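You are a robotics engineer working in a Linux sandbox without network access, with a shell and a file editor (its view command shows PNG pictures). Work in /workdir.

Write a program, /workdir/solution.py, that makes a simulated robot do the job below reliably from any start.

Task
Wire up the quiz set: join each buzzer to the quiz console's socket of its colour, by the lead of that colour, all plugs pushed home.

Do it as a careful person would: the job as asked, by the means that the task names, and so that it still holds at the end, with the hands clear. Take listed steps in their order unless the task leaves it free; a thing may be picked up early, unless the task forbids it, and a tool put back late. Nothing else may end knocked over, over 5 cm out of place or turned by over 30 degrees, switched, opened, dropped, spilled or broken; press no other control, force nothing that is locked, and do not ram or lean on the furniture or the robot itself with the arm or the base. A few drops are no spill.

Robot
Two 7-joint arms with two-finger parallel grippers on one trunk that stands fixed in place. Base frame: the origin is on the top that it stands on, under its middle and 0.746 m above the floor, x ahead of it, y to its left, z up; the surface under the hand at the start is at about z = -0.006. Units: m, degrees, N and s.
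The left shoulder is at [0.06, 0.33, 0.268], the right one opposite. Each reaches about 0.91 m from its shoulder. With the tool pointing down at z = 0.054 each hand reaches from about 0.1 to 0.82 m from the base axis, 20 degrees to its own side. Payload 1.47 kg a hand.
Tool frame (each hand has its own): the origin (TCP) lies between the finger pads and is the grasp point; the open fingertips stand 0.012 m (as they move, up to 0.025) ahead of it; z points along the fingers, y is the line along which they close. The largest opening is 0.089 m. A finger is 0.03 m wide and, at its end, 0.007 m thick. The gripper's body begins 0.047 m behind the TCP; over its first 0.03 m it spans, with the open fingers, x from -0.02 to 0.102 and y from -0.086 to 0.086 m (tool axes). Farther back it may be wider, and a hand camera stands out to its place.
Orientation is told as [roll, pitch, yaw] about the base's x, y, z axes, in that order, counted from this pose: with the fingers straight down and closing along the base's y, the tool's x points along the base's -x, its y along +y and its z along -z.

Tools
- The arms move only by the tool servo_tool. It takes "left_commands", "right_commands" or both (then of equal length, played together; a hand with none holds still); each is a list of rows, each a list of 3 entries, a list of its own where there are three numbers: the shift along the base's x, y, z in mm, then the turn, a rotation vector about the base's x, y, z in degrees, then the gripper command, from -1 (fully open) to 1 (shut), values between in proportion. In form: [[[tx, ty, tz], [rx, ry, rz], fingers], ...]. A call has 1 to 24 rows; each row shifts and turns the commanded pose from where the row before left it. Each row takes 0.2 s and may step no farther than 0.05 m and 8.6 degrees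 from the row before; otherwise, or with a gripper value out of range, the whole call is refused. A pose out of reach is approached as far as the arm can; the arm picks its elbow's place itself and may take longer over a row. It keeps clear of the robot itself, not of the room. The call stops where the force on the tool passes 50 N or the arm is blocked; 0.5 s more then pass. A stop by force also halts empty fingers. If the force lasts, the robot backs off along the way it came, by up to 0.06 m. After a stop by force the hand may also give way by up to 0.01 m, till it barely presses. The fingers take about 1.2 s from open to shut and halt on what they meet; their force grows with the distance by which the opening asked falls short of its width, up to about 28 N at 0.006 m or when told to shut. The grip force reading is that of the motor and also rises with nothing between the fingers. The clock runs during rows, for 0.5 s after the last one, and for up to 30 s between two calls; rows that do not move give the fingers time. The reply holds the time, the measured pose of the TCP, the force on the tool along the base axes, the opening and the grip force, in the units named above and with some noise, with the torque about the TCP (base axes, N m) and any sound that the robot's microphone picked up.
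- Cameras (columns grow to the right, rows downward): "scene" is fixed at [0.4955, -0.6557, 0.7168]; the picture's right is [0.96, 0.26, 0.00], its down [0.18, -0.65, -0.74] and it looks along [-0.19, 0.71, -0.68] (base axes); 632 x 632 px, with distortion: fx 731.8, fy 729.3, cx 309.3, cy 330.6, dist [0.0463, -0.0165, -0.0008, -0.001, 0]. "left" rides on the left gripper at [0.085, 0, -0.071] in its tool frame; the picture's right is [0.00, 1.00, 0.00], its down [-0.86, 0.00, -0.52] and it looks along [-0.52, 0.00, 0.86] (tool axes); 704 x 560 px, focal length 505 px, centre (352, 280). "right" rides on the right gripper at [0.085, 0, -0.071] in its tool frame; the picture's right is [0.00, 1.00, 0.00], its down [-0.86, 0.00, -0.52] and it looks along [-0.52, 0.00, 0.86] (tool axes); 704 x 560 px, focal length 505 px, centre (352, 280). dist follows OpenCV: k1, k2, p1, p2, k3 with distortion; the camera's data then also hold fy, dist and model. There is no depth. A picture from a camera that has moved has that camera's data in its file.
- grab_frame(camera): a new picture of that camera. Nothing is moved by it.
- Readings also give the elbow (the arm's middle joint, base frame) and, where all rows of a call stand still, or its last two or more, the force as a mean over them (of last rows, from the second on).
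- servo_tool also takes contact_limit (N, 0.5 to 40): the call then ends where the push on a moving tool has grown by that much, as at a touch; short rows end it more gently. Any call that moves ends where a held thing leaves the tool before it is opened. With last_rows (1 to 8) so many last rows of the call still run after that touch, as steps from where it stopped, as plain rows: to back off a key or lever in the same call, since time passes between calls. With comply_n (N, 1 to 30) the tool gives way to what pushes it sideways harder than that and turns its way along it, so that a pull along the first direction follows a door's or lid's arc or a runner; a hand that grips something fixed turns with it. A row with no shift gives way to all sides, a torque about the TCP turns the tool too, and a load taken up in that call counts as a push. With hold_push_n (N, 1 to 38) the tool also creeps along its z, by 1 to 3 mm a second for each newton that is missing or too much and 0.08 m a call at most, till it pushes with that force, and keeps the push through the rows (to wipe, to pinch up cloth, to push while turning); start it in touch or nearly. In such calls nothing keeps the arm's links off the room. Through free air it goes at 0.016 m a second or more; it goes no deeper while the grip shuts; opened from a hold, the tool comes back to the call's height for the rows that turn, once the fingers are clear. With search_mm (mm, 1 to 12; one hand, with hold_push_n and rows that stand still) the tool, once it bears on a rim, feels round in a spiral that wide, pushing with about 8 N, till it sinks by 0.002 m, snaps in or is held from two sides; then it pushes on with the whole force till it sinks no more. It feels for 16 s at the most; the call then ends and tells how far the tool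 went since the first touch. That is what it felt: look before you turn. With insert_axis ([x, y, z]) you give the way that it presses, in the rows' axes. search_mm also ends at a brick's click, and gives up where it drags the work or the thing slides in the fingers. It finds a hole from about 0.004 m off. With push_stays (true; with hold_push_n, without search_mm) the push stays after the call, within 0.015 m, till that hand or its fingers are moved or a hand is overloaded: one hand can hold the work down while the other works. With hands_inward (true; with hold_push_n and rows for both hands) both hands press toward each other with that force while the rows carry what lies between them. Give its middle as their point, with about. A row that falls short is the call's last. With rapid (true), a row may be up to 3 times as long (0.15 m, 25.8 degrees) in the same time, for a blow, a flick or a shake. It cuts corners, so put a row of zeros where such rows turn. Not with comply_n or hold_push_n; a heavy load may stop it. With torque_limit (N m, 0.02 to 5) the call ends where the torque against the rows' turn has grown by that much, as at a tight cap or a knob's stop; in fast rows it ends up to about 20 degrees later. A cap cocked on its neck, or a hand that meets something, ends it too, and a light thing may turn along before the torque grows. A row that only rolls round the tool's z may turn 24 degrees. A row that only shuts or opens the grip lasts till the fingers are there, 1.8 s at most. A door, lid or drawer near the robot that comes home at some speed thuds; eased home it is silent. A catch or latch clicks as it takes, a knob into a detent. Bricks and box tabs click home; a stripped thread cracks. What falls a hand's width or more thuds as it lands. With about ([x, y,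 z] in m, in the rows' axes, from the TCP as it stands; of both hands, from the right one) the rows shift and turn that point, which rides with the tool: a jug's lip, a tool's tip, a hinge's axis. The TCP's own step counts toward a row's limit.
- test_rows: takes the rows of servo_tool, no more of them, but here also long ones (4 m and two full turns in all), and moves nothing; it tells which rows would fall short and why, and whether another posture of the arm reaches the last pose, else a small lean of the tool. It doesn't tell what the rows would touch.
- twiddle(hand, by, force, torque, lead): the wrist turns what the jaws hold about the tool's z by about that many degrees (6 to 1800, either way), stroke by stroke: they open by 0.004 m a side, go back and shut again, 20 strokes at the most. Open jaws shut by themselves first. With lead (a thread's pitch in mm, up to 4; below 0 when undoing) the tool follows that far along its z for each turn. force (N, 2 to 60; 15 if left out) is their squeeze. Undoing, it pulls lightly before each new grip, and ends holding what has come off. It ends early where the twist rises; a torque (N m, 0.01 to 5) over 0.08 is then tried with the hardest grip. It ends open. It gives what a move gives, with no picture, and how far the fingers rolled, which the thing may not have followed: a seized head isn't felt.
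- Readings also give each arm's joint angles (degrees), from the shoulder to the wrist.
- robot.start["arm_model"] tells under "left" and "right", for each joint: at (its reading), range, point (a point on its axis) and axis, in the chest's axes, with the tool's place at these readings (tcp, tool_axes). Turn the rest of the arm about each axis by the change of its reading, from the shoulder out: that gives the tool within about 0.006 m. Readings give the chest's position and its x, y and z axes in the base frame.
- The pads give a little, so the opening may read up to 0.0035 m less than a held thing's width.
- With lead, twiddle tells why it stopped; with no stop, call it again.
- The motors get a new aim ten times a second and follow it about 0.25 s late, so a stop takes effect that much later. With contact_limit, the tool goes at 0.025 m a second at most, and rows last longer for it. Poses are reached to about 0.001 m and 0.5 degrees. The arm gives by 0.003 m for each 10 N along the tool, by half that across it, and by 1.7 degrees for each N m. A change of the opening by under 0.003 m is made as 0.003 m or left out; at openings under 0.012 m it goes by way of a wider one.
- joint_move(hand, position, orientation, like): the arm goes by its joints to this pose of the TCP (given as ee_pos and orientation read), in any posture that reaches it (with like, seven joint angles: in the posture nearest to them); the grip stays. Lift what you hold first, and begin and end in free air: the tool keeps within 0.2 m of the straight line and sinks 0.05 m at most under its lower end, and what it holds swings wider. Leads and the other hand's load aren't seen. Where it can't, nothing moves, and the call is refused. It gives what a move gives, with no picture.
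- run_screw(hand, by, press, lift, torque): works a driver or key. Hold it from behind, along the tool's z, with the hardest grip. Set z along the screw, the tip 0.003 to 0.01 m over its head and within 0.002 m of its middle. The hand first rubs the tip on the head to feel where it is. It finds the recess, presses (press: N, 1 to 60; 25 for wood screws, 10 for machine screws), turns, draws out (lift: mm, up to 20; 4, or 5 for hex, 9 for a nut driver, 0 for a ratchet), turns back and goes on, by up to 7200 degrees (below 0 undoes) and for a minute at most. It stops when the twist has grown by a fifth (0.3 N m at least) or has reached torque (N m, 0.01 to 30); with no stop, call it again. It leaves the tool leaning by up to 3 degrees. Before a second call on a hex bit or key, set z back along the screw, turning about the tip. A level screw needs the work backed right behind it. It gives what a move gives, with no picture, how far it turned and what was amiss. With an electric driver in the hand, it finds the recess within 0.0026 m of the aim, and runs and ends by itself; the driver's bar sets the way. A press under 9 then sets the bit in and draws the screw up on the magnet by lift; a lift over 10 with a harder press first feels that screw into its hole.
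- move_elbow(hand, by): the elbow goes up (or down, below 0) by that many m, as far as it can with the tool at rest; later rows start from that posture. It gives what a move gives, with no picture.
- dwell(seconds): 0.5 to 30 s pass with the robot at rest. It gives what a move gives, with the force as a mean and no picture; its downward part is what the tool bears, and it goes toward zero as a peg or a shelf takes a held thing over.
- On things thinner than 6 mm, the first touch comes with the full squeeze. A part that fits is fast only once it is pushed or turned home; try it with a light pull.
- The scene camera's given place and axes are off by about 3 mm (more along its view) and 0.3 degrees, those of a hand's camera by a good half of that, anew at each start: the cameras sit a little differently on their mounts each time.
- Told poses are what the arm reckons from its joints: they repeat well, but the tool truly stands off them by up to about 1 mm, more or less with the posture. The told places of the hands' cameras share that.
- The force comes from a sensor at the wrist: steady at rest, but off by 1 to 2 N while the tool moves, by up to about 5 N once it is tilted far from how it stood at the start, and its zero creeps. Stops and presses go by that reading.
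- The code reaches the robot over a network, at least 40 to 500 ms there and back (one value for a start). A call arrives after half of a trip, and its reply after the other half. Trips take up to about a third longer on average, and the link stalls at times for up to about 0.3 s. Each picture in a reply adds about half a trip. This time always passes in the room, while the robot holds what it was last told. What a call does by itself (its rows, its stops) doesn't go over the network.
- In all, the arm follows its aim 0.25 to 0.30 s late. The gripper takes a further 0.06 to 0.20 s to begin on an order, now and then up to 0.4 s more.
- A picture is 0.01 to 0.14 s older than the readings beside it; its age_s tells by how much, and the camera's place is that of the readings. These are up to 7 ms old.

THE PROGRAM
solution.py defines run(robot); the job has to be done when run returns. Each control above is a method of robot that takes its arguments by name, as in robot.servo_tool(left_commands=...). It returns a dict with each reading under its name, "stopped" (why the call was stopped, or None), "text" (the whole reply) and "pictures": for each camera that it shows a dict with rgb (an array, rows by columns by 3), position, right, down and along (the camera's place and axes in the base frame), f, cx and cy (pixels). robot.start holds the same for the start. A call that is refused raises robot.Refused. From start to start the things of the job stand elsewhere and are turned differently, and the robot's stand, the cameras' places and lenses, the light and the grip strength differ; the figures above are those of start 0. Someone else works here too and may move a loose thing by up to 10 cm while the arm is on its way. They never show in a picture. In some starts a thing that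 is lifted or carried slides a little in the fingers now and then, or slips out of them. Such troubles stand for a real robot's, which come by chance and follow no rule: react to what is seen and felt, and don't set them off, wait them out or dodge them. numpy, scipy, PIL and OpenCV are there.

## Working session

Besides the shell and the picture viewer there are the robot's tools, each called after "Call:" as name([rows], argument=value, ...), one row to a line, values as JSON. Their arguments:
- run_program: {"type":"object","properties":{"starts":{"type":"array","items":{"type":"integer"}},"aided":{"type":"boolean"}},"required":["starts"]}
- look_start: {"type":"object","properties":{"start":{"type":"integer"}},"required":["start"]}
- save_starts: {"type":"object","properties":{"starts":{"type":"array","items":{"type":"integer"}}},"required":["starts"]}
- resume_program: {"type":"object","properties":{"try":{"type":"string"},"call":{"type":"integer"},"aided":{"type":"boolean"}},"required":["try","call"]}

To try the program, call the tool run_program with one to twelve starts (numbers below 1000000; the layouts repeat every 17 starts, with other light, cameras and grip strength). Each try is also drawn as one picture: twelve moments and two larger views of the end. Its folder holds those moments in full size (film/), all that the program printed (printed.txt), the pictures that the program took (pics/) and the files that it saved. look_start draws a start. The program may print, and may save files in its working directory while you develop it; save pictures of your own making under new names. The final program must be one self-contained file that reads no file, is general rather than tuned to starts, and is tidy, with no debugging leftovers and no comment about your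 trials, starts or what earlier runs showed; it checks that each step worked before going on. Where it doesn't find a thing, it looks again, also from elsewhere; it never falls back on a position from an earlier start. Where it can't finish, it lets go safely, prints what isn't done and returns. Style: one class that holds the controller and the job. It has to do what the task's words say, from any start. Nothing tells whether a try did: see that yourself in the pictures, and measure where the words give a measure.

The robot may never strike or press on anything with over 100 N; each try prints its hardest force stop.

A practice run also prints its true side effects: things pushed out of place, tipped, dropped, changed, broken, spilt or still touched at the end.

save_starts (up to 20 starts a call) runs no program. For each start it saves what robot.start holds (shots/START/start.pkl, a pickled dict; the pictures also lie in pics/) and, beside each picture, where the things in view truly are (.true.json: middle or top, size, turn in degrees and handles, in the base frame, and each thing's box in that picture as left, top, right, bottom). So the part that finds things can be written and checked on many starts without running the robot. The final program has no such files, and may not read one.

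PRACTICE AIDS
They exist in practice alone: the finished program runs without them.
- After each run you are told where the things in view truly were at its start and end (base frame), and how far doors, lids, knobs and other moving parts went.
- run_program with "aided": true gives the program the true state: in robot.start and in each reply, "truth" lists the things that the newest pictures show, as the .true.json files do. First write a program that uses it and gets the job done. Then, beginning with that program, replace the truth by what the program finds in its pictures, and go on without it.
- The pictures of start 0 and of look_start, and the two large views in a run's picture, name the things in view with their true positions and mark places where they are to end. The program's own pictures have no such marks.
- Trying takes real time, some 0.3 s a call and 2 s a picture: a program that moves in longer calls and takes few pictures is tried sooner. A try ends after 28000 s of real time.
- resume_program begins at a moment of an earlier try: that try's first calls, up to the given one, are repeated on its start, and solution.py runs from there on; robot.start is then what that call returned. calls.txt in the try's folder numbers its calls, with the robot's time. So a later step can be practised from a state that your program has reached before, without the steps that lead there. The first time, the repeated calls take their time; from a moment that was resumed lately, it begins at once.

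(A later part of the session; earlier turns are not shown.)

```bash
cd /workdir && wc -l src/*.py && cat build.sh && cat rep.sh
```

```text
  283 src/a_head.py
  275 src/b_plugs.py
  896 src/c_job.py
  202 src/z_dev.py
 1656 total
#!/bin/bash
cd /workdir
cat src/a_head.py src/b_plugs.py src/c_job.py > solution.py
[ "$1" = final ] || cat src/z_dev.py >> solution.py
python3 -c "import ast;ast.parse(open('solution.py').read())" && wc -l solution.py
#!/bin/bash
# rep.sh run [start] : notable lines
for d in /workdir/runs/$(printf %03d $1)_start${2:-*}; do echo "== $(basename $d): picks $(grep -c PICK $d/log.txt) steps $(grep -c '] step' $d/log.txt) draws $(grep -c ' draw' $d/log.txt) behind $(grep -c ' behind' $d/log.txt) surveys $(grep -c survey $d/log.txt) $(tail -1 $d/log.txt)"
grep -E "FAILED|CROWDED|SEND|MISSED|UNFIT|HOOKED|OUT|NOSNAP|AFRESH|NONE|LAID|SHED|ODD|FOLLOW|THOROUGH|INSPECT False|Error|PICK.* (cord|pin) " $d/log.txt | cut -c1-${W:-170} | head -${N:-25}; done
```

```bash
cd /workdir && cat src/a_head.py
```

```text
"""Wires up a quiz set: each buzzer to the console's socket of its colour.

Lengths are in metres and angles in radians unless a name says otherwise.
A hand's pose is [x, y, z, tilt about x, tilt about y, yaw]; its yaw is not
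wrapped, so that it also tells how far the wrist is wound.
"""
from collections import namedtuple
from itertools import groupby, product
from types import SimpleNamespace as Record

import cv2
import numpy as np
from scipy.optimize import least_squares, minimize
from scipy.spatial.transform import Rotation

HANDS = ("left", "right")
COLOURS = ("red", "yellow", "green", "blue")
DEG = np.pi / 180
UP = np.array([0.0, 0.0, 1.0])
TOOL_DOWN = np.diag([-1.0, 1.0, -1.0])

# A block that stands on the table: its length runs along the yaw from the foot, its heights up from there.
Solid = namedtuple("Solid", "foot yaw length half_width heights")

# The robot.
MAST = [Solid(np.zeros(3), 0.0, (-0.11, 0.072), 0.035, (0, 0.122)), Solid(np.zeros(3), 0.0, (-0.055, 0.055), 0.055, (0, 0.07)),
        Solid(np.zeros(3), 0.0, (-0.035, 0.035), 0.035, (0, 1.0))]
UPPER_ARM, FOREARM, WRIST_OFFSET, HAND_LENGTH = 0.2977, 0.3512, 0.076, 0.247
ROW_TURN = 8.4 * DEG        # the most that one row of a move turns
FULL_OPENING = 0.0887
FINGER_REACH = 0.0249       # from the TCP to the tips of nearly shut fingers
FINGER_PROFILE = (((0.0, 0.007), (0.018, 0.007)), ((0.018, 0.013), (0.038, 0.013)),      # (from the tip,
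                  ((0.036, 0.020), (0.058, 0.038)), ((0.058, 0.038), (0.085, 0.044)))    # thickness)
CAMERA_PLACE = np.array([0.085, 0.0, -0.071])
CAMERA_SLANT = 31.1 * DEG   # of its view against the fingers

# Usual sizes of the things; they are scaled by what is measured.
SOCKET_HEIGHT = 0.028
SOCKET_PITCH = 0.0471
DISC_RADIUS = 0.0133
DOME_HEIGHT = 0.066
DOME_SETBACK = 0.043
PIN_LENGTH, PIN_RADIUS = 0.0277, 0.00305
BARREL_LENGTH, BARREL_RADIUS = 0.028, 0.00705
BOOT_LENGTH, BOOT_RADII = 0.010, (0.00365, 0.0028)
CORD_LENGTH, CORD_RADIUS = 0.47, 0.0023
RADII = {"barrel": BARREL_RADIUS, "pin": PIN_RADIUS, "cord": CORD_RADIUS}

TRAVEL_HEIGHT = 0.12        # of the TCP over the table: the fingers clear the buttons
PARKING_HEIGHT = 0.24
ELBOW_ROOM = 0.21           # how far behind the sockets or past the last buzzer an elbow may go
TIP_CLEARANCE = 0.0007      # of the fingertips over the table as they close
STAND_OFF = 0.03            # from a pin to its socket while the grip is checked
SEAT_TOLERANCE = 0.002      # of the gap seen between a plug and its socket
GRIP_PUSH = 24              # N: the most that a plug is pushed with by friction
HARD_PUSH = 42              # N: the most that it is pushed with from behind
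CORD_PULL = 9               # N: the most that a cord is dragged with
REGRASP_COST = 2.0          # of having to lay a plug down and take it again


# ---------------------------------------------------------------- geometry

def unit(vector):
    return vector / np.linalg.norm(vector, axis=-1, keepdims=True)


def heading(yaw):
    return np.stack([np.cos(yaw), np.sin(yaw), 0.0 * yaw], axis=-1)


def bearing(vector):
    return np.arctan2(vector[1], vector[0])


def wrap(angle):
    return (angle + np.pi) % (2 * np.pi) - np.pi


def apart(a, b):
    """The distance between two points as seen from above."""
    return np.linalg.norm(np.asarray(a)[..., :2] - np.asarray(b)[..., :2], axis=-1)


def turn(rotation_vector):
    return Rotation.from_rotvec(rotation_vector).as_matrix()


def tool_axes(pose):
    return turn([pose[3], pose[4], 0.0]) @ turn(UP * pose[5]) @ TOOL_DOWN


def pose_of(position, axes):
    normal = np.cross(UP, -axes[:, 2])
    tilt = normal / np.sinc(np.arccos(np.clip(-axes[2, 2], -1, 1)) / np.pi)
    return np.array([*position, *tilt[:2], bearing(-(turn(-tilt) @ axes)[:, 0])])


def shifted(pose, shift):
    return pose + np.concatenate([shift, np.zeros(3)])


def block(xs, ys, zs):
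    return np.array(list(product(xs, ys, zs)))


def placed(points, origin, yaw):
    """Points that are given along, across and above a heading, in the base frame."""
    return origin + np.asarray(points) @ turn(UP * yaw).T


def distance_to_line(points, corners):
    """How far each point lies from a chain of straight pieces, as seen from above."""
    starts, steps = corners[:-1, :2], np.diff(corners[:, :2], axis=0)
    offsets = points[:, None, :2] - starts
    shares = np.clip((offsets * steps).sum(axis=2) / ((steps ** 2).sum(axis=1) + 1e-12), 0, 1)
    return np.linalg.norm(offsets - shares[..., None] * steps, axis=2).min(axis=1)


def hand_blocks(opening):
    """The gripper and its camera as convex blocks in the tool frame."""
    half = opening / 2
    tip = FINGER_REACH - 0.013 * (opening / FULL_OPENING) ** 3
    sections = [[((-0.021, 0.021), (-0.045, 0.045), -0.047), ((-0.038, 0.038), (-0.055, 0.055), -0.120)],
                [((0.066, 0.104), (-0.022, 0.022), -0.046), ((0.066, 0.104), (-0.022, 0.022), -0.095)]]
    for side, (lower, upper) in product((-1, 1), FINGER_PROFILE):
        sections.append([((-0.015, 0.015), (side * half, side * (half + thickness)), tip - back)
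                         for back, thickness in (lower, upper)])
    return np.array([np.vstack([block(xs, ys, (z,)) for xs, ys, z in pair]) for pair in sections])


def hand_points(opening, pose):
    """Points all over the gripper at a pose."""
    shares = np.array([(1 - share, share) for share in np.linspace(0, 1, 5)])
    weights = np.einsum("ai,bj,ck->abcijk", shares, shares, shares).reshape(-1, 8)
    return pose[:3] + (weights @ hand_blocks(opening)).reshape(-1, 3) @ tool_axes(pose).T


def meets(solid, points, margin):
    """Whether any of the points lies in or under a solid."""
    x, y, z = ((points - solid.foot) @ turn(UP * solid.yaw)).T
    return ((x > solid.length[0] - margin) & (x < solid.length[1] + margin)
            & (abs(y) < solid.half_width + margin) & (z < solid.heights[1] + margin)).any()


def elbow_ahead(wrist):
    """How far an upright elbow stands ahead of its shoulder, with the wrist at this place from there."""
    length = np.linalg.norm(wrist)
    cosine = (UPPER_ARM ** 2 + length ** 2 - FOREARM ** 2) / (2 * UPPER_ARM * length)
    return UPPER_ARM * np.cos(np.arcsin(wrist[2] / length) + np.arccos(np.clip(cosine, -1, 1)))


def other_hand(hand):
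    return HANDS[1 - HANDS.index(hand)]


# ---------------------------------------------------------------- pictures

def make_view(picture):
    """A picture as an ideal pinhole camera would have taken it."""
    lens = np.array([[picture["f"], 0, picture["cx"]],
                     [0, picture.get("fy", picture["f"]), picture["cy"]], [0, 0, 1.0]])
    rgb = np.ascontiguousarray(picture["rgb"][..., :3])
    if picture.get("dist") is not None:
        rgb = cv2.undistort(rgb, lens, np.array(picture["dist"], float))
    axes = np.array([picture[name] for name in ("right", "down", "along")], float)
    return Record(rgb=rgb.astype(np.float32), eye=np.array(picture["position"], float), matrix=lens @ axes,
                  focal=lens[0, 0], middle=lens[:2, 2])


def project(view, points):
    image = (points - view.eye) @ view.matrix.T
    return image[..., :2] / np.maximum(image[..., 2:], 1e-3)


def rays(view, pixels):
    return unit(np.insert(np.asarray(pixels, float), 2, 1.0, axis=-1) @ np.linalg.inv(view.matrix).T)


def meet_plane(eye, directions, point, normal):
    return eye + directions * ((point - eye) @ normal / (directions @ normal))[..., None]


def at_height(view, pixels, height):
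    return meet_plane(view.eye, rays(view, pixels), UP * height, UP)


def sample(image, pixels, outside=0.0):
    """The image's values at these pixels, interpolated."""
    flat = np.asarray(pixels, np.float32).reshape(-1, 2)
    grid = np.resize(flat, (-(-len(flat) // 1024), 1024, 2)) if len(flat) > 1024 else flat[None]
    values = cv2.remap(image, grid, None, cv2.INTER_LINEAR, borderValue=(outside,) * 4)
    return values.reshape(-1, *image.shape[2:])[:len(flat)].reshape(np.shape(pixels)[:-1] + image.shape[2:])


def ramp(values, low, high):
    return np.clip((values - low) / (high - low), 0, 1).astype(np.float32)


def strength(rgb, colour):
    """How much of a colour there is; about nought on black and grey."""
    weights = {"red": (1, -1.4, 0), "yellow": (0, 1, -1), "green": (-1, 1, 0), "blue": (-1, 0, 1)}
    return rgb @ np.float32(weights[colour])


def colour_name(rgb):
    red, green, blue = rgb
    if red < max(green, blue):
        return "green" if green > blue else "blue"
    return "yellow" if green - blue > 0.46 * (red - min(green, blue)) else "red"


def ellipse_points(ellipse, scale, count=72):
    """Points round a centre, on an OpenCV ellipse that is enlarged by each scale."""
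    centre, size, degrees = ellipse
    angles = np.arange(count) * 2 * np.pi / count
    ring = np.stack([np.cos(angles), np.sin(angles)], 1) * size / 2 @ turn(UP * degrees * DEG)[:2, :2].T
    return np.array(centre) + np.multiply.outer(scale, ring)


def round_patches(view, colour):
    """Ellipses of one colour on a dark ground."""
    level = cv2.GaussianBlur(strength(view.rgb, colour), (0, 0), 1.0)
    found = []
    for threshold in np.geomspace(7, 170, 16):
        for outline in cv2.findContours(np.uint8(level > threshold), cv2.RETR_LIST, cv2.CHAIN_APPROX_NONE)[0]:
            if not 50 < len(outline) < 800 or cv2.contourArea(outline, True) > -150:
                continue
            ellipse = centre, size, degrees = cv2.fitEllipse(outline)
            if min(size) < 0.25 * max(size):
                continue
            local = (outline[:, 0] - np.array(centre)) @ turn(UP * degrees * DEG)[:2, :2]
            misfit = np.std(np.linalg.norm(2 * local / size, axis=1))
            if misfit > 0.05:
                continue
            inside, outside = sample(level, ellipse_points(ellipse, np.array([0.7, 1.3])))
            tint = np.median(sample(view.rgb, ellipse_points(ellipse, 0.7)), axis=0)
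            if colour_name(tint) == colour and np.percentile(outside, 60) < 0.45 * np.median(inside) < 1.4 * threshold:
                middle = np.median(sample(view.rgb, ellipse_points(ellipse, 0.08)), axis=0)
                found.append(Record(ellipse=ellipse, misfit=misfit, level=level, centre=np.array(centre),
                                    hollow=strength(middle, colour) < 0.5 * np.median(inside)
                                    and middle.max() < tint.max()))
    patches = []
    for patch in sorted(found, key=lambda each: each.misfit):
        if all(apart(patch.centre, other.centre) > min(other.ellipse[1]) / 2 for other in patches):
            patches.append(patch)
    return patches


def find_domes(view, table):
    """The buzzers' buttons in a picture, as (colour, place)."""
    for colour in COLOURS:
        for patch in round_patches(view, colour):
            rim = at_height(view, ellipse_points(patch.ellipse, 1.0), table + DOME_HEIGHT)
            width, length = sorted(cv2.fitEllipse(np.float32(rim[:, :2] * 1000))[1])
            if 50 < width < 80 and length < 1.5 * width:
                yield colour, rim.mean(axis=0)


def find_discs(view, table):
    """The sockets in a picture, as (colour, rough place, rays to the edge of the coloured disc)."""
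    for colour in COLOURS:
        for patch in round_patches(view, colour):
            place = at_height(view, patch.centre, table + SOCKET_HEIGHT)
            rim = rays(view, ellipse_points(patch.ellipse, 1.0))
            radius = np.linalg.norm(rim - rim.mean(axis=0), axis=1).max() * np.linalg.norm(place - view.eye)
            if not patch.hollow or not 0.75 < radius / DISC_RADIUS < 1.35:
                continue
            spokes = ellipse_points(patch.ellipse, np.linspace(0.8, 1.2, 41))
            profile = sample(patch.level, spokes)
            fall = np.maximum(profile[:-1] - profile[1:], 0) ** 3 + 1e-9
            edge = ((spokes[:-1] + spokes[1:]) / 2 * fall[..., None]).sum(axis=0) / fall.sum(axis=0)[:, None]
            yield colour, place, rays(view, edge)


def fit_disc(sightings, place, yaw):
    """An upright disc through the edges seen from several places: centre, yaw, radius, misfit."""
    def misses(guess):
        edges = [meet_plane(eye, edge, guess[:3], heading(guess[3])) for eye, edge in sightings]
        return np.linalg.norm(np.vstack(edges) - guess[:3], axis=1) - guess[4]

    fit = least_squares(misses, [*place, yaw, DISC_RADIUS], loss="soft_l1", f_scale=2e-4,
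                        x_scale=[1e-3, 1e-3, 1e-3, 0.05, 1e-3])
    return fit.x[:3], fit.x[3], fit.x[4], np.median(np.abs(fit.fun))
```

```bash
cd /workdir && cat src/b_plugs.py
```

```text
def covered(view, blocks, margin=2):
    """The pixels that show any of these convex blocks."""
    mask = np.zeros(view.rgb.shape[:2], np.uint8)
    for corners in blocks:
        if ((corners - view.eye) @ view.matrix[2]).min() > 0.01:
            cv2.fillConvexPoly(mask, cv2.convexHull(np.int32(np.round(project(view, corners)))), 1)
    return cv2.dilate(mask, np.ones((2 * margin + 1,) * 2, np.uint8)) > 0


def table_colour(log_rgb, bare, span):
    """What the table would look like at each pixel with nothing on it; span is 1 cm in pixels."""
    size = log_rgb.shape[1::-1]
    small = (size[0] // 4, size[1] // 4)
    weight = cv2.resize(np.float32(bare), small, interpolation=cv2.INTER_AREA)[..., None]
    total = cv2.resize(log_rgb * bare[..., None], small, interpolation=cv2.INTER_AREA)
    filled = np.median(log_rgb[::8, ::8].reshape(-1, 3), axis=0)
    for blur in (2 * span, span / 3, 0.3):
        filled = ((cv2.GaussianBlur(total, (0, 0), blur) + 0.02 * filled)
                  / (cv2.GaussianBlur(weight, (0, 0), blur)[..., None] + 0.02))
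    ground = cv2.medianBlur(np.uint8(np.clip(70 * (filled - 2), 0, 255)), 2 * int(0.7 * span) + 1)
    return cv2.resize(np.float32(ground) / 70 + 2, size, interpolation=cv2.INTER_LINEAR)


def colour_maps(view, hidden, span):
    """For each pixel, how surely it shows each colour, or black, rather than the table."""
    log_rgb = np.log(cv2.GaussianBlur(view.rgb, (0, 0), 0.7) + 8)
    red, green, blue = np.moveaxis(log_rgb, 2, 0)
    maps = {"green": ramp(green - np.maximum(red, blue), 0.02, 0.18),
            "blue": ramp(blue - np.maximum(red, green), 0.02, 0.18)}
    for _ in range(2):
        taken = cv2.dilate(sum(maps.values()), np.ones((3, 3), np.uint8)) > 0.3
        redder, greener, bluer = np.moveaxis(log_rgb - table_colour(log_rgb, ~(hidden | taken), span), 2, 0)
        maps["red"] = ramp(redder - greener, 0.12, 0.30) * ramp(redder, -0.6, -0.3)
        maps["yellow"] = (ramp(greener + 0.6 * (greener - bluer), 0.28, 0.55) * ramp(greener - bluer, -0.08, 0.08)
                          * ramp(greener, -0.3, -0.05) * ramp(red - green, -0.02, 0.04) * (1 - maps["red"]))
    maps["black"] = ramp(-redder, 0.3, 0.65) * (1 - np.maximum(maps["green"], maps["blue"]))
    return maps


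def plug_marks(view, colour, fronts, yaws, scale):
    """How far the picture shows a level plug at each place: in all, and its barrel and boot alone."""
    def mean(image, along, across, above, outside=0.0):
        x, y, z = block(along, across, (above,)).T * (scale / 1000)
        cos, sin = np.cos(yaws)[..., None], np.sin(yaws)[..., None]
        offsets = np.stack([x * cos - y * sin, x * sin + y * cos, z + 0 * cos], axis=-1)
        return sample(image, project(view, fronts[..., None, :] + offsets), outside).mean(axis=-1)

    own, black = view.maps[colour], view.maps["black"] * ~view.hidden
    near = cv2.dilate(own, np.ones((2 * round(0.2 * view.span) + 1,) * 2, np.uint8))
    veil = 0.5 * np.max([view.maps[other] for other in COLOURS if other != colour] + [view.hidden], axis=0)
    barrel = mean(own, (-25.5, -21, -16, -11, -6, -2), (-4.8, 0, 4.8), 3.5)
    boot = mean(np.maximum(black, veil), (-36.5, -34.5, -32.5, -30.5), (-1.2, 1.2), 2.5, outside=0.5)
    cord = mean(np.maximum(near, veil) - 2 * black * (1 - near), (-50, -46, -42), (-1, 1), 1, outside=0.5)
    total = (barrel + 0.6 * boot + 0.25 * cord - 0.3 * mean(near, (14, 18, 22), (-1, 1), 1)
             - 0.4 * mean(own, (6, 9, 12), (-4.5, 4.5), 2) - 0.3 * mean(own, (-22, -14, -6), (-10, 10), 0)
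             - 0.2 * mean(black, (-37, -33), (-7, 7), 0) - 0.3 * mean(own, (-37, -35), (-5.5, 5.5), 0))
    return total, barrel, boot


def find_plugs(view, colour, table, scale):
    """The plugs of a colour that lie on the table, the surest first."""
    stride = max(1, round(0.22 * view.span))
    thick = cv2.blur(view.maps[colour] * ~view.hidden, (round(0.9 * view.span),) * 2)[::stride, ::stride]
    seeds = np.argwhere(thick > 0.62)[:, ::-1] * stride
    if not len(seeds):
        return []
    seeds = at_height(view, seeds[::len(seeds) // 1500 + 1], table + BARREL_RADIUS * scale)
    yaws = np.arange(36) * 10 * DEG
    fronts = seeds[:, None] + heading(yaws) * BARREL_LENGTH * scale / 2
    totals = plug_marks(view, colour, fronts, yaws, scale)[0]
    plugs = []
    while totals.max() > 0.75 and len(plugs) < 4:
        seed, way = np.unravel_index(totals.argmax(), totals.shape)
        plug = max((fit_plug(view, colour, seeds[seed], yaws[way] + flip, scale) for flip in (0, np.pi)),
                   key=lambda each: each.sureness)
        axis = plug_line(plug, scale, *np.linspace(0, -BARREL_LENGTH, 5))
        totals[distance_to_line(seeds, axis) < 0.009] = 0
        totals[seed] = 0
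        if plug.sureness > 1.0 and sample(np.float32(view.hidden), project(view, axis), outside=1.0).mean() < 0.3:
            plugs.append(plug)
    return sorted(plugs, key=lambda plug: -plug.sureness)


def fit_plug(view, colour, middle, yaw, scale):
    """The lying plug near this place and heading that best fits first the colours, then the edges."""
    shifts = block(np.linspace(-0.004, 0.004, 9), np.linspace(-0.002, 0.002, 7), (0,))
    middles, yaws = placed(shifts, middle, yaw), yaw + np.linspace(-12, 12, 9) * DEG
    half = BARREL_LENGTH * scale / 2
    total, barrel, boot = plug_marks(view, colour, middles[:, None] + half * heading(yaws), yaws, scale)
    weights = np.exp(40 * (total - total.max()))
    weights /= weights.sum()
    match = edge_match(view, scale, without=("back", "tip"))

    def score(rows):
        return match(np.insert(rows[:, :2], 2, middle[2], axis=1) + half * heading(rows[:, 2]), heading(rows[:, 2]))

    start = [*(weights.sum(axis=1) @ middles)[:2], weights.sum(axis=0) @ yaws]
    (x, y, yaw), edges = climb(score, start, [0.0005, 0.0005, 1.5 * DEG])
    whole = (weights * barrel).sum() > 0.53 and (weights * boot).sum() > 0.2
    return Record(colour=colour, front=np.array([x, y, middle[2]]) + half * heading(yaw), yaw=yaw, view=view,
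                  sureness=whole * (total.max() + 0.8 * (edges - 1.2)))


def plug_outline():
    """Points on a plug's edges, a pair for each: along the axis, radius, angle from the side that faces the eye.

    The pairs all run the same way round what has the plug's colour.
    """
    back, edges = -BARREL_LENGTH, []

    def add(name, sense, along, radius, degrees):
        line = np.stack(np.broadcast_arrays(along, radius, np.multiply(degrees, DEG)), axis=1)
        edges.extend((name, point, point + 0.01 * sense * step) for point, step in zip(line, np.gradient(line, axis=0)))

    for side in (-1, 1):
        add("flank", side, np.linspace(back + 0.002, -0.002, 12), BARREL_RADIUS, side * 87)
        add("pin", side, np.linspace(0.008, PIN_LENGTH - 0.002, 7), PIN_RADIUS, side * 88)
        add("boot", side, np.linspace(back - 0.001, back - 0.009, 8), np.linspace(*BOOT_RADII, 8), side * 89)
        add("back", -side, back + 0.0003, BARREL_RADIUS - 0.0001, side * np.linspace(88, 135, 9))
    add("front", -1, -0.0002, BARREL_RADIUS - 0.0001, np.linspace(-65, 65, 18))
    add("collar", 1, back, BOOT_RADII[0], np.linspace(-75, 75, 12))
    add("collar", -1, back - BOOT_LENGTH, CORD_RADIUS, np.linspace(-50, 50, 6))
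    add("tip", -1, PIN_LENGTH, 0.7 * PIN_RADIUS, np.linspace(-45, 45, 8))
    return np.array([edge[0] for edge in edges]), np.array([edge[1:] for edge in edges])


OUTLINE_PARTS, OUTLINE = plug_outline()


def outline_pixels(view, fronts, axes, scale, outline):
    """Where a plug's edges show in the picture, for each of several poses."""
    to_eye = view.eye - fronts
    facing = unit(to_eye - (to_eye * axes).sum(axis=-1, keepdims=True) * axes)
    along, radius, angle = np.moveaxis(outline, -1, 0)
    local = scale * np.stack([along, radius * np.cos(angle), radius * np.sin(angle)], axis=-1)
    frames = np.stack([axes, facing, np.cross(axes, facing)], axis=1)
    return project(view, fronts[:, None, None] + local @ frames[:, None])


def edge_strength(view, blur=1.2):
    """A function that tells how well curves, given as pairs of close pixels, lie on the picture's edges."""
    image = cv2.GaussianBlur(np.sqrt(view.rgb), (0, 0), blur)
    slopes = [cv2.Sobel(image, cv2.CV_32F, *order, ksize=1) * blur for order in ((1, 0), (0, 1))]

    def strength_along(pixels):
        run = unit(pixels[:, :, 1] - pixels[:, :, 0])
        across = sample(slopes[0], pixels[:, :, 0]) * run[..., 1:] - sample(slopes[1], pixels[:, :, 0]) * run[..., :1]
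        return np.sqrt(np.linalg.norm(across, axis=-1)).mean(axis=-1)
    return strength_along


def edge_match(view, scale, blur=1.2, without=()):
    """A function that tells how well plugs in given poses lie on the picture's edges."""
    outline, along = OUTLINE[~np.isin(OUTLINE_PARTS, without)], edge_strength(view, blur)
    return lambda fronts, axes: along(outline_pixels(view, fronts, axes, scale, outline))


def climb(score, start, steps, rounds=5):
    """The best of ever finer grids round a start; score takes rows of parameters."""
    best = np.array(start, float)
    grid = np.array(list(product((0, -1, 1, -2, 2), repeat=len(best)))) * steps
    for level in range(rounds):
        trials = best + grid * 0.6 ** level
        scores = score(trials)
        best = trials[scores.argmax()]
    return best, scores.max()


def trace_cord(plug, scale, length=0.2):
    """Points 5 mm apart along the cord, from the plug's boot on, as far as it is plain to see."""
    view = plug.view
    level = cv2.GaussianBlur(view.maps[plug.colour] * ~view.hidden, (0, 0), 0.12 * view.span)
    points = [plug.front - (BARREL_LENGTH + BOOT_LENGTH) * scale * heading(plug.yaw)]
    yaw, floor = plug.yaw + np.pi, plug.front[2] - (BARREL_RADIUS - CORD_RADIUS) * scale
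    kinks, bends = block(np.linspace(-20, 20, 11) * DEG, np.linspace(-12, 12, 7) * DEG, (0,)).T[:2]
    for _ in range(round(length / 0.005)):
        yaws = yaw + kinks[:, None] + bends[:, None] * np.arange(4)
        arcs = points[-1] + 0.005 * np.cumsum(heading(yaws), axis=1)
        arcs[..., 2] = max(floor, points[-1][2] - 0.0007)
        scores = sample(level, project(view, arcs)) @ [0.35, 0.25, 0.2, 0.2] - 0.1 * (abs(kinks) + abs(bends))
        if scores.max() < 0.3:
            break
        points.append(arcs[scores.argmax(), 0])
        yaw = yaws[scores.argmax(), 0]
    return np.array(points)


def clutter(plug, others, scale, middle, yaw, opening, height):
    """How many mm² of other things, if they are at this height, lie where the fingers come down and close."""
    across = opening / 2 + FINGER_PROFILE[0][0][1] + 0.002
    footprint = placed(block(np.arange(-0.017, 0.0171, 0.001), np.arange(-across, across, 0.001), (0,)),
                       [*middle[:2], plug.view.table + height], yaw)
    pixels = project(plug.view, footprint)
    points = at_height(plug.view, pixels, plug.front[2] - 0.003)
    own = distance_to_line(points, plug_line(plug, scale, 0.002, 0.002 - BARREL_LENGTH)) < BARREL_RADIUS * scale + 0.002
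    own |= distance_to_line(points, np.vstack([plug_line(plug, scale, PIN_LENGTH), plug.cord])) < 0.0048
    taken = (sample(plug.view.things, pixels) > 0.5) & ~own
    for other in others:
        if other is not plug and apart(other.front, middle) < 0.08:
            taken |= distance_to_line(footprint, plug_line(other, scale, PIN_LENGTH, -0.037)) < PIN_RADIUS * scale
    return int(taken.sum())


def plug_line(plug, scale, *along):
    return plug.front + scale * np.outer(along, heading(plug.yaw))


def seat_gap(view, socket, place, scale):
    """How far the plug in a socket stands off the socket's disc; None if no plug is in it."""
    shifts = block(np.arange(-0.026, 0.0041, 0.001), np.arange(-0.002, 0.0021, 0.001), (0,))
    fronts = placed(shifts, place, socket.yaw)
    _, barrel, boot = plug_marks(view, socket.colour, fronts, np.full(len(fronts), socket.yaw), scale)
    match, along = edge_match(view, scale, without=("pin", "tip")), edge_strength(view)
    axes = np.tile(heading(socket.yaw), (len(fronts), 1))
    best = (barrel + 0.6 * boot + 0.3 * match(fronts, axes)).argmax()
    if barrel[best] < 0.55 or boot[best] < 0.2:
        return None
    angles = np.linspace(-110, 110, 45)[:, None] * DEG + [0, 0.01]
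    rim = placed(socket.radius * np.stack([0 * angles, np.sin(angles), np.cos(angles)], axis=-1), 0, socket.yaw)

    def places(rows):
        return placed(np.insert(rows, 2, 0, axis=1), place, socket.yaw)

    plug, _ = climb(lambda rows: match(places(rows), axes[:len(rows)]), shifts[best, :2], [0.0005, 0.0005])
    disc, _ = climb(lambda rows: along(project(view, places(rows)[:, None, None] + rim)), [0, plug[1]], [0.0007, 0.0004])
    return disc[0] - plug[0]


def purity(view, colour):
    return cv2.GaussianBlur(strength(view.rgb, colour) / (view.rgb.sum(axis=2) + 30), (0, 0), 0.7)


def held_axes(dips):
    """The direction of a held plug in the tool frame."""
    return np.stack([-np.cos(dips), 0 * dips, np.sin(dips)], axis=-1)


def fit_held(view, colour, pose, front, dip, scale):
    """How a plug that is expected so sits in the fingers: its barrel's front, its dip, and how sure that is."""
    axes, level = tool_axes(pose), purity(view, colour)
    barrel = pose[:3] + (front + block(np.linspace(0, 0.03, 13), (-0.003, 0, 0.003), (-0.005,))) @ axes.T
    level = np.clip(level / max(0.05, np.percentile(sample(level, project(view, barrel)), 75)), -0.5, 1)

    def scorer(blur):
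        soft = cv2.GaussianBlur(level, (0, 0), blur)
        slopes = [cv2.Sobel(soft, cv2.CV_32F, *order, ksize=1) * blur for order in ((1, 0), (0, 1))]
        match = edge_match(view, scale, blur, without=("flank",))

        def score(rows, parts=("back", "front", "collar"), others=1.0):
            fronts, ways = pose[:3] + rows[:, :3] @ axes.T, held_axes(rows[:, 3]) @ axes.T
            pixels = outline_pixels(view, fronts, ways, scale, OUTLINE[np.isin(OUTLINE_PARTS, parts)])
            run = unit(pixels[:, :, 1] - pixels[:, :, 0])
            inward = sample(slopes[0], pixels[:, :, 0]) * run[..., 1] - sample(slopes[1], pixels[:, :, 0]) * run[..., 0]
            return (np.tanh(3 * inward).mean(axis=1)
                    + others * (0.6 * match(fronts, ways) - 0.08 * np.log1p(((rows[:, 2] - front[2]) / 0.0015) ** 2)))
        return score

    rows = np.array(list(product(np.arange(-10, 10.1, 1) / 1000, (-0.001, 0.001), np.arange(-6, 6.1, 1.5) / 1000,
                                 np.arange(-18, 22, 3) * DEG))) + [*front, dip]
    score = scorer(1.2)
    fit, _ = max((climb(score, row, [0.0007, 0.0007, 0.0007, 1.5 * DEG]) for row in rows[np.argsort(-scorer(3.0)(rows))[:4]]),
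                 key=lambda each: each[1])
    return fit[:3], fit[3], min(score(fit[None], parts, 0.0)[0] for parts in (["front"], ["collar"]))


def cord_on_pin(view, pose, front, dip, scale):
    """Whether a cord hangs over the pin of a held plug."""
    along = np.arange(0.0075, PIN_LENGTH * scale - 0.006, 0.001)
    line = front + np.outer(along, held_axes(dip)) - 0.004 * UP
    points = line[:, None] + np.outer(np.linspace(-0.004, 0.004, 9), [0, 1, 0])
    pixels = project(view, pose[:3] + points @ tool_axes(pose).T)
    return any(np.percentile(sample(purity(view, colour), pixels), 20, axis=1).max() > least
               for colour, least in (("red", 0.15), ("yellow", 0.22), ("green", 0.08), ("blue", 0.1)))
```

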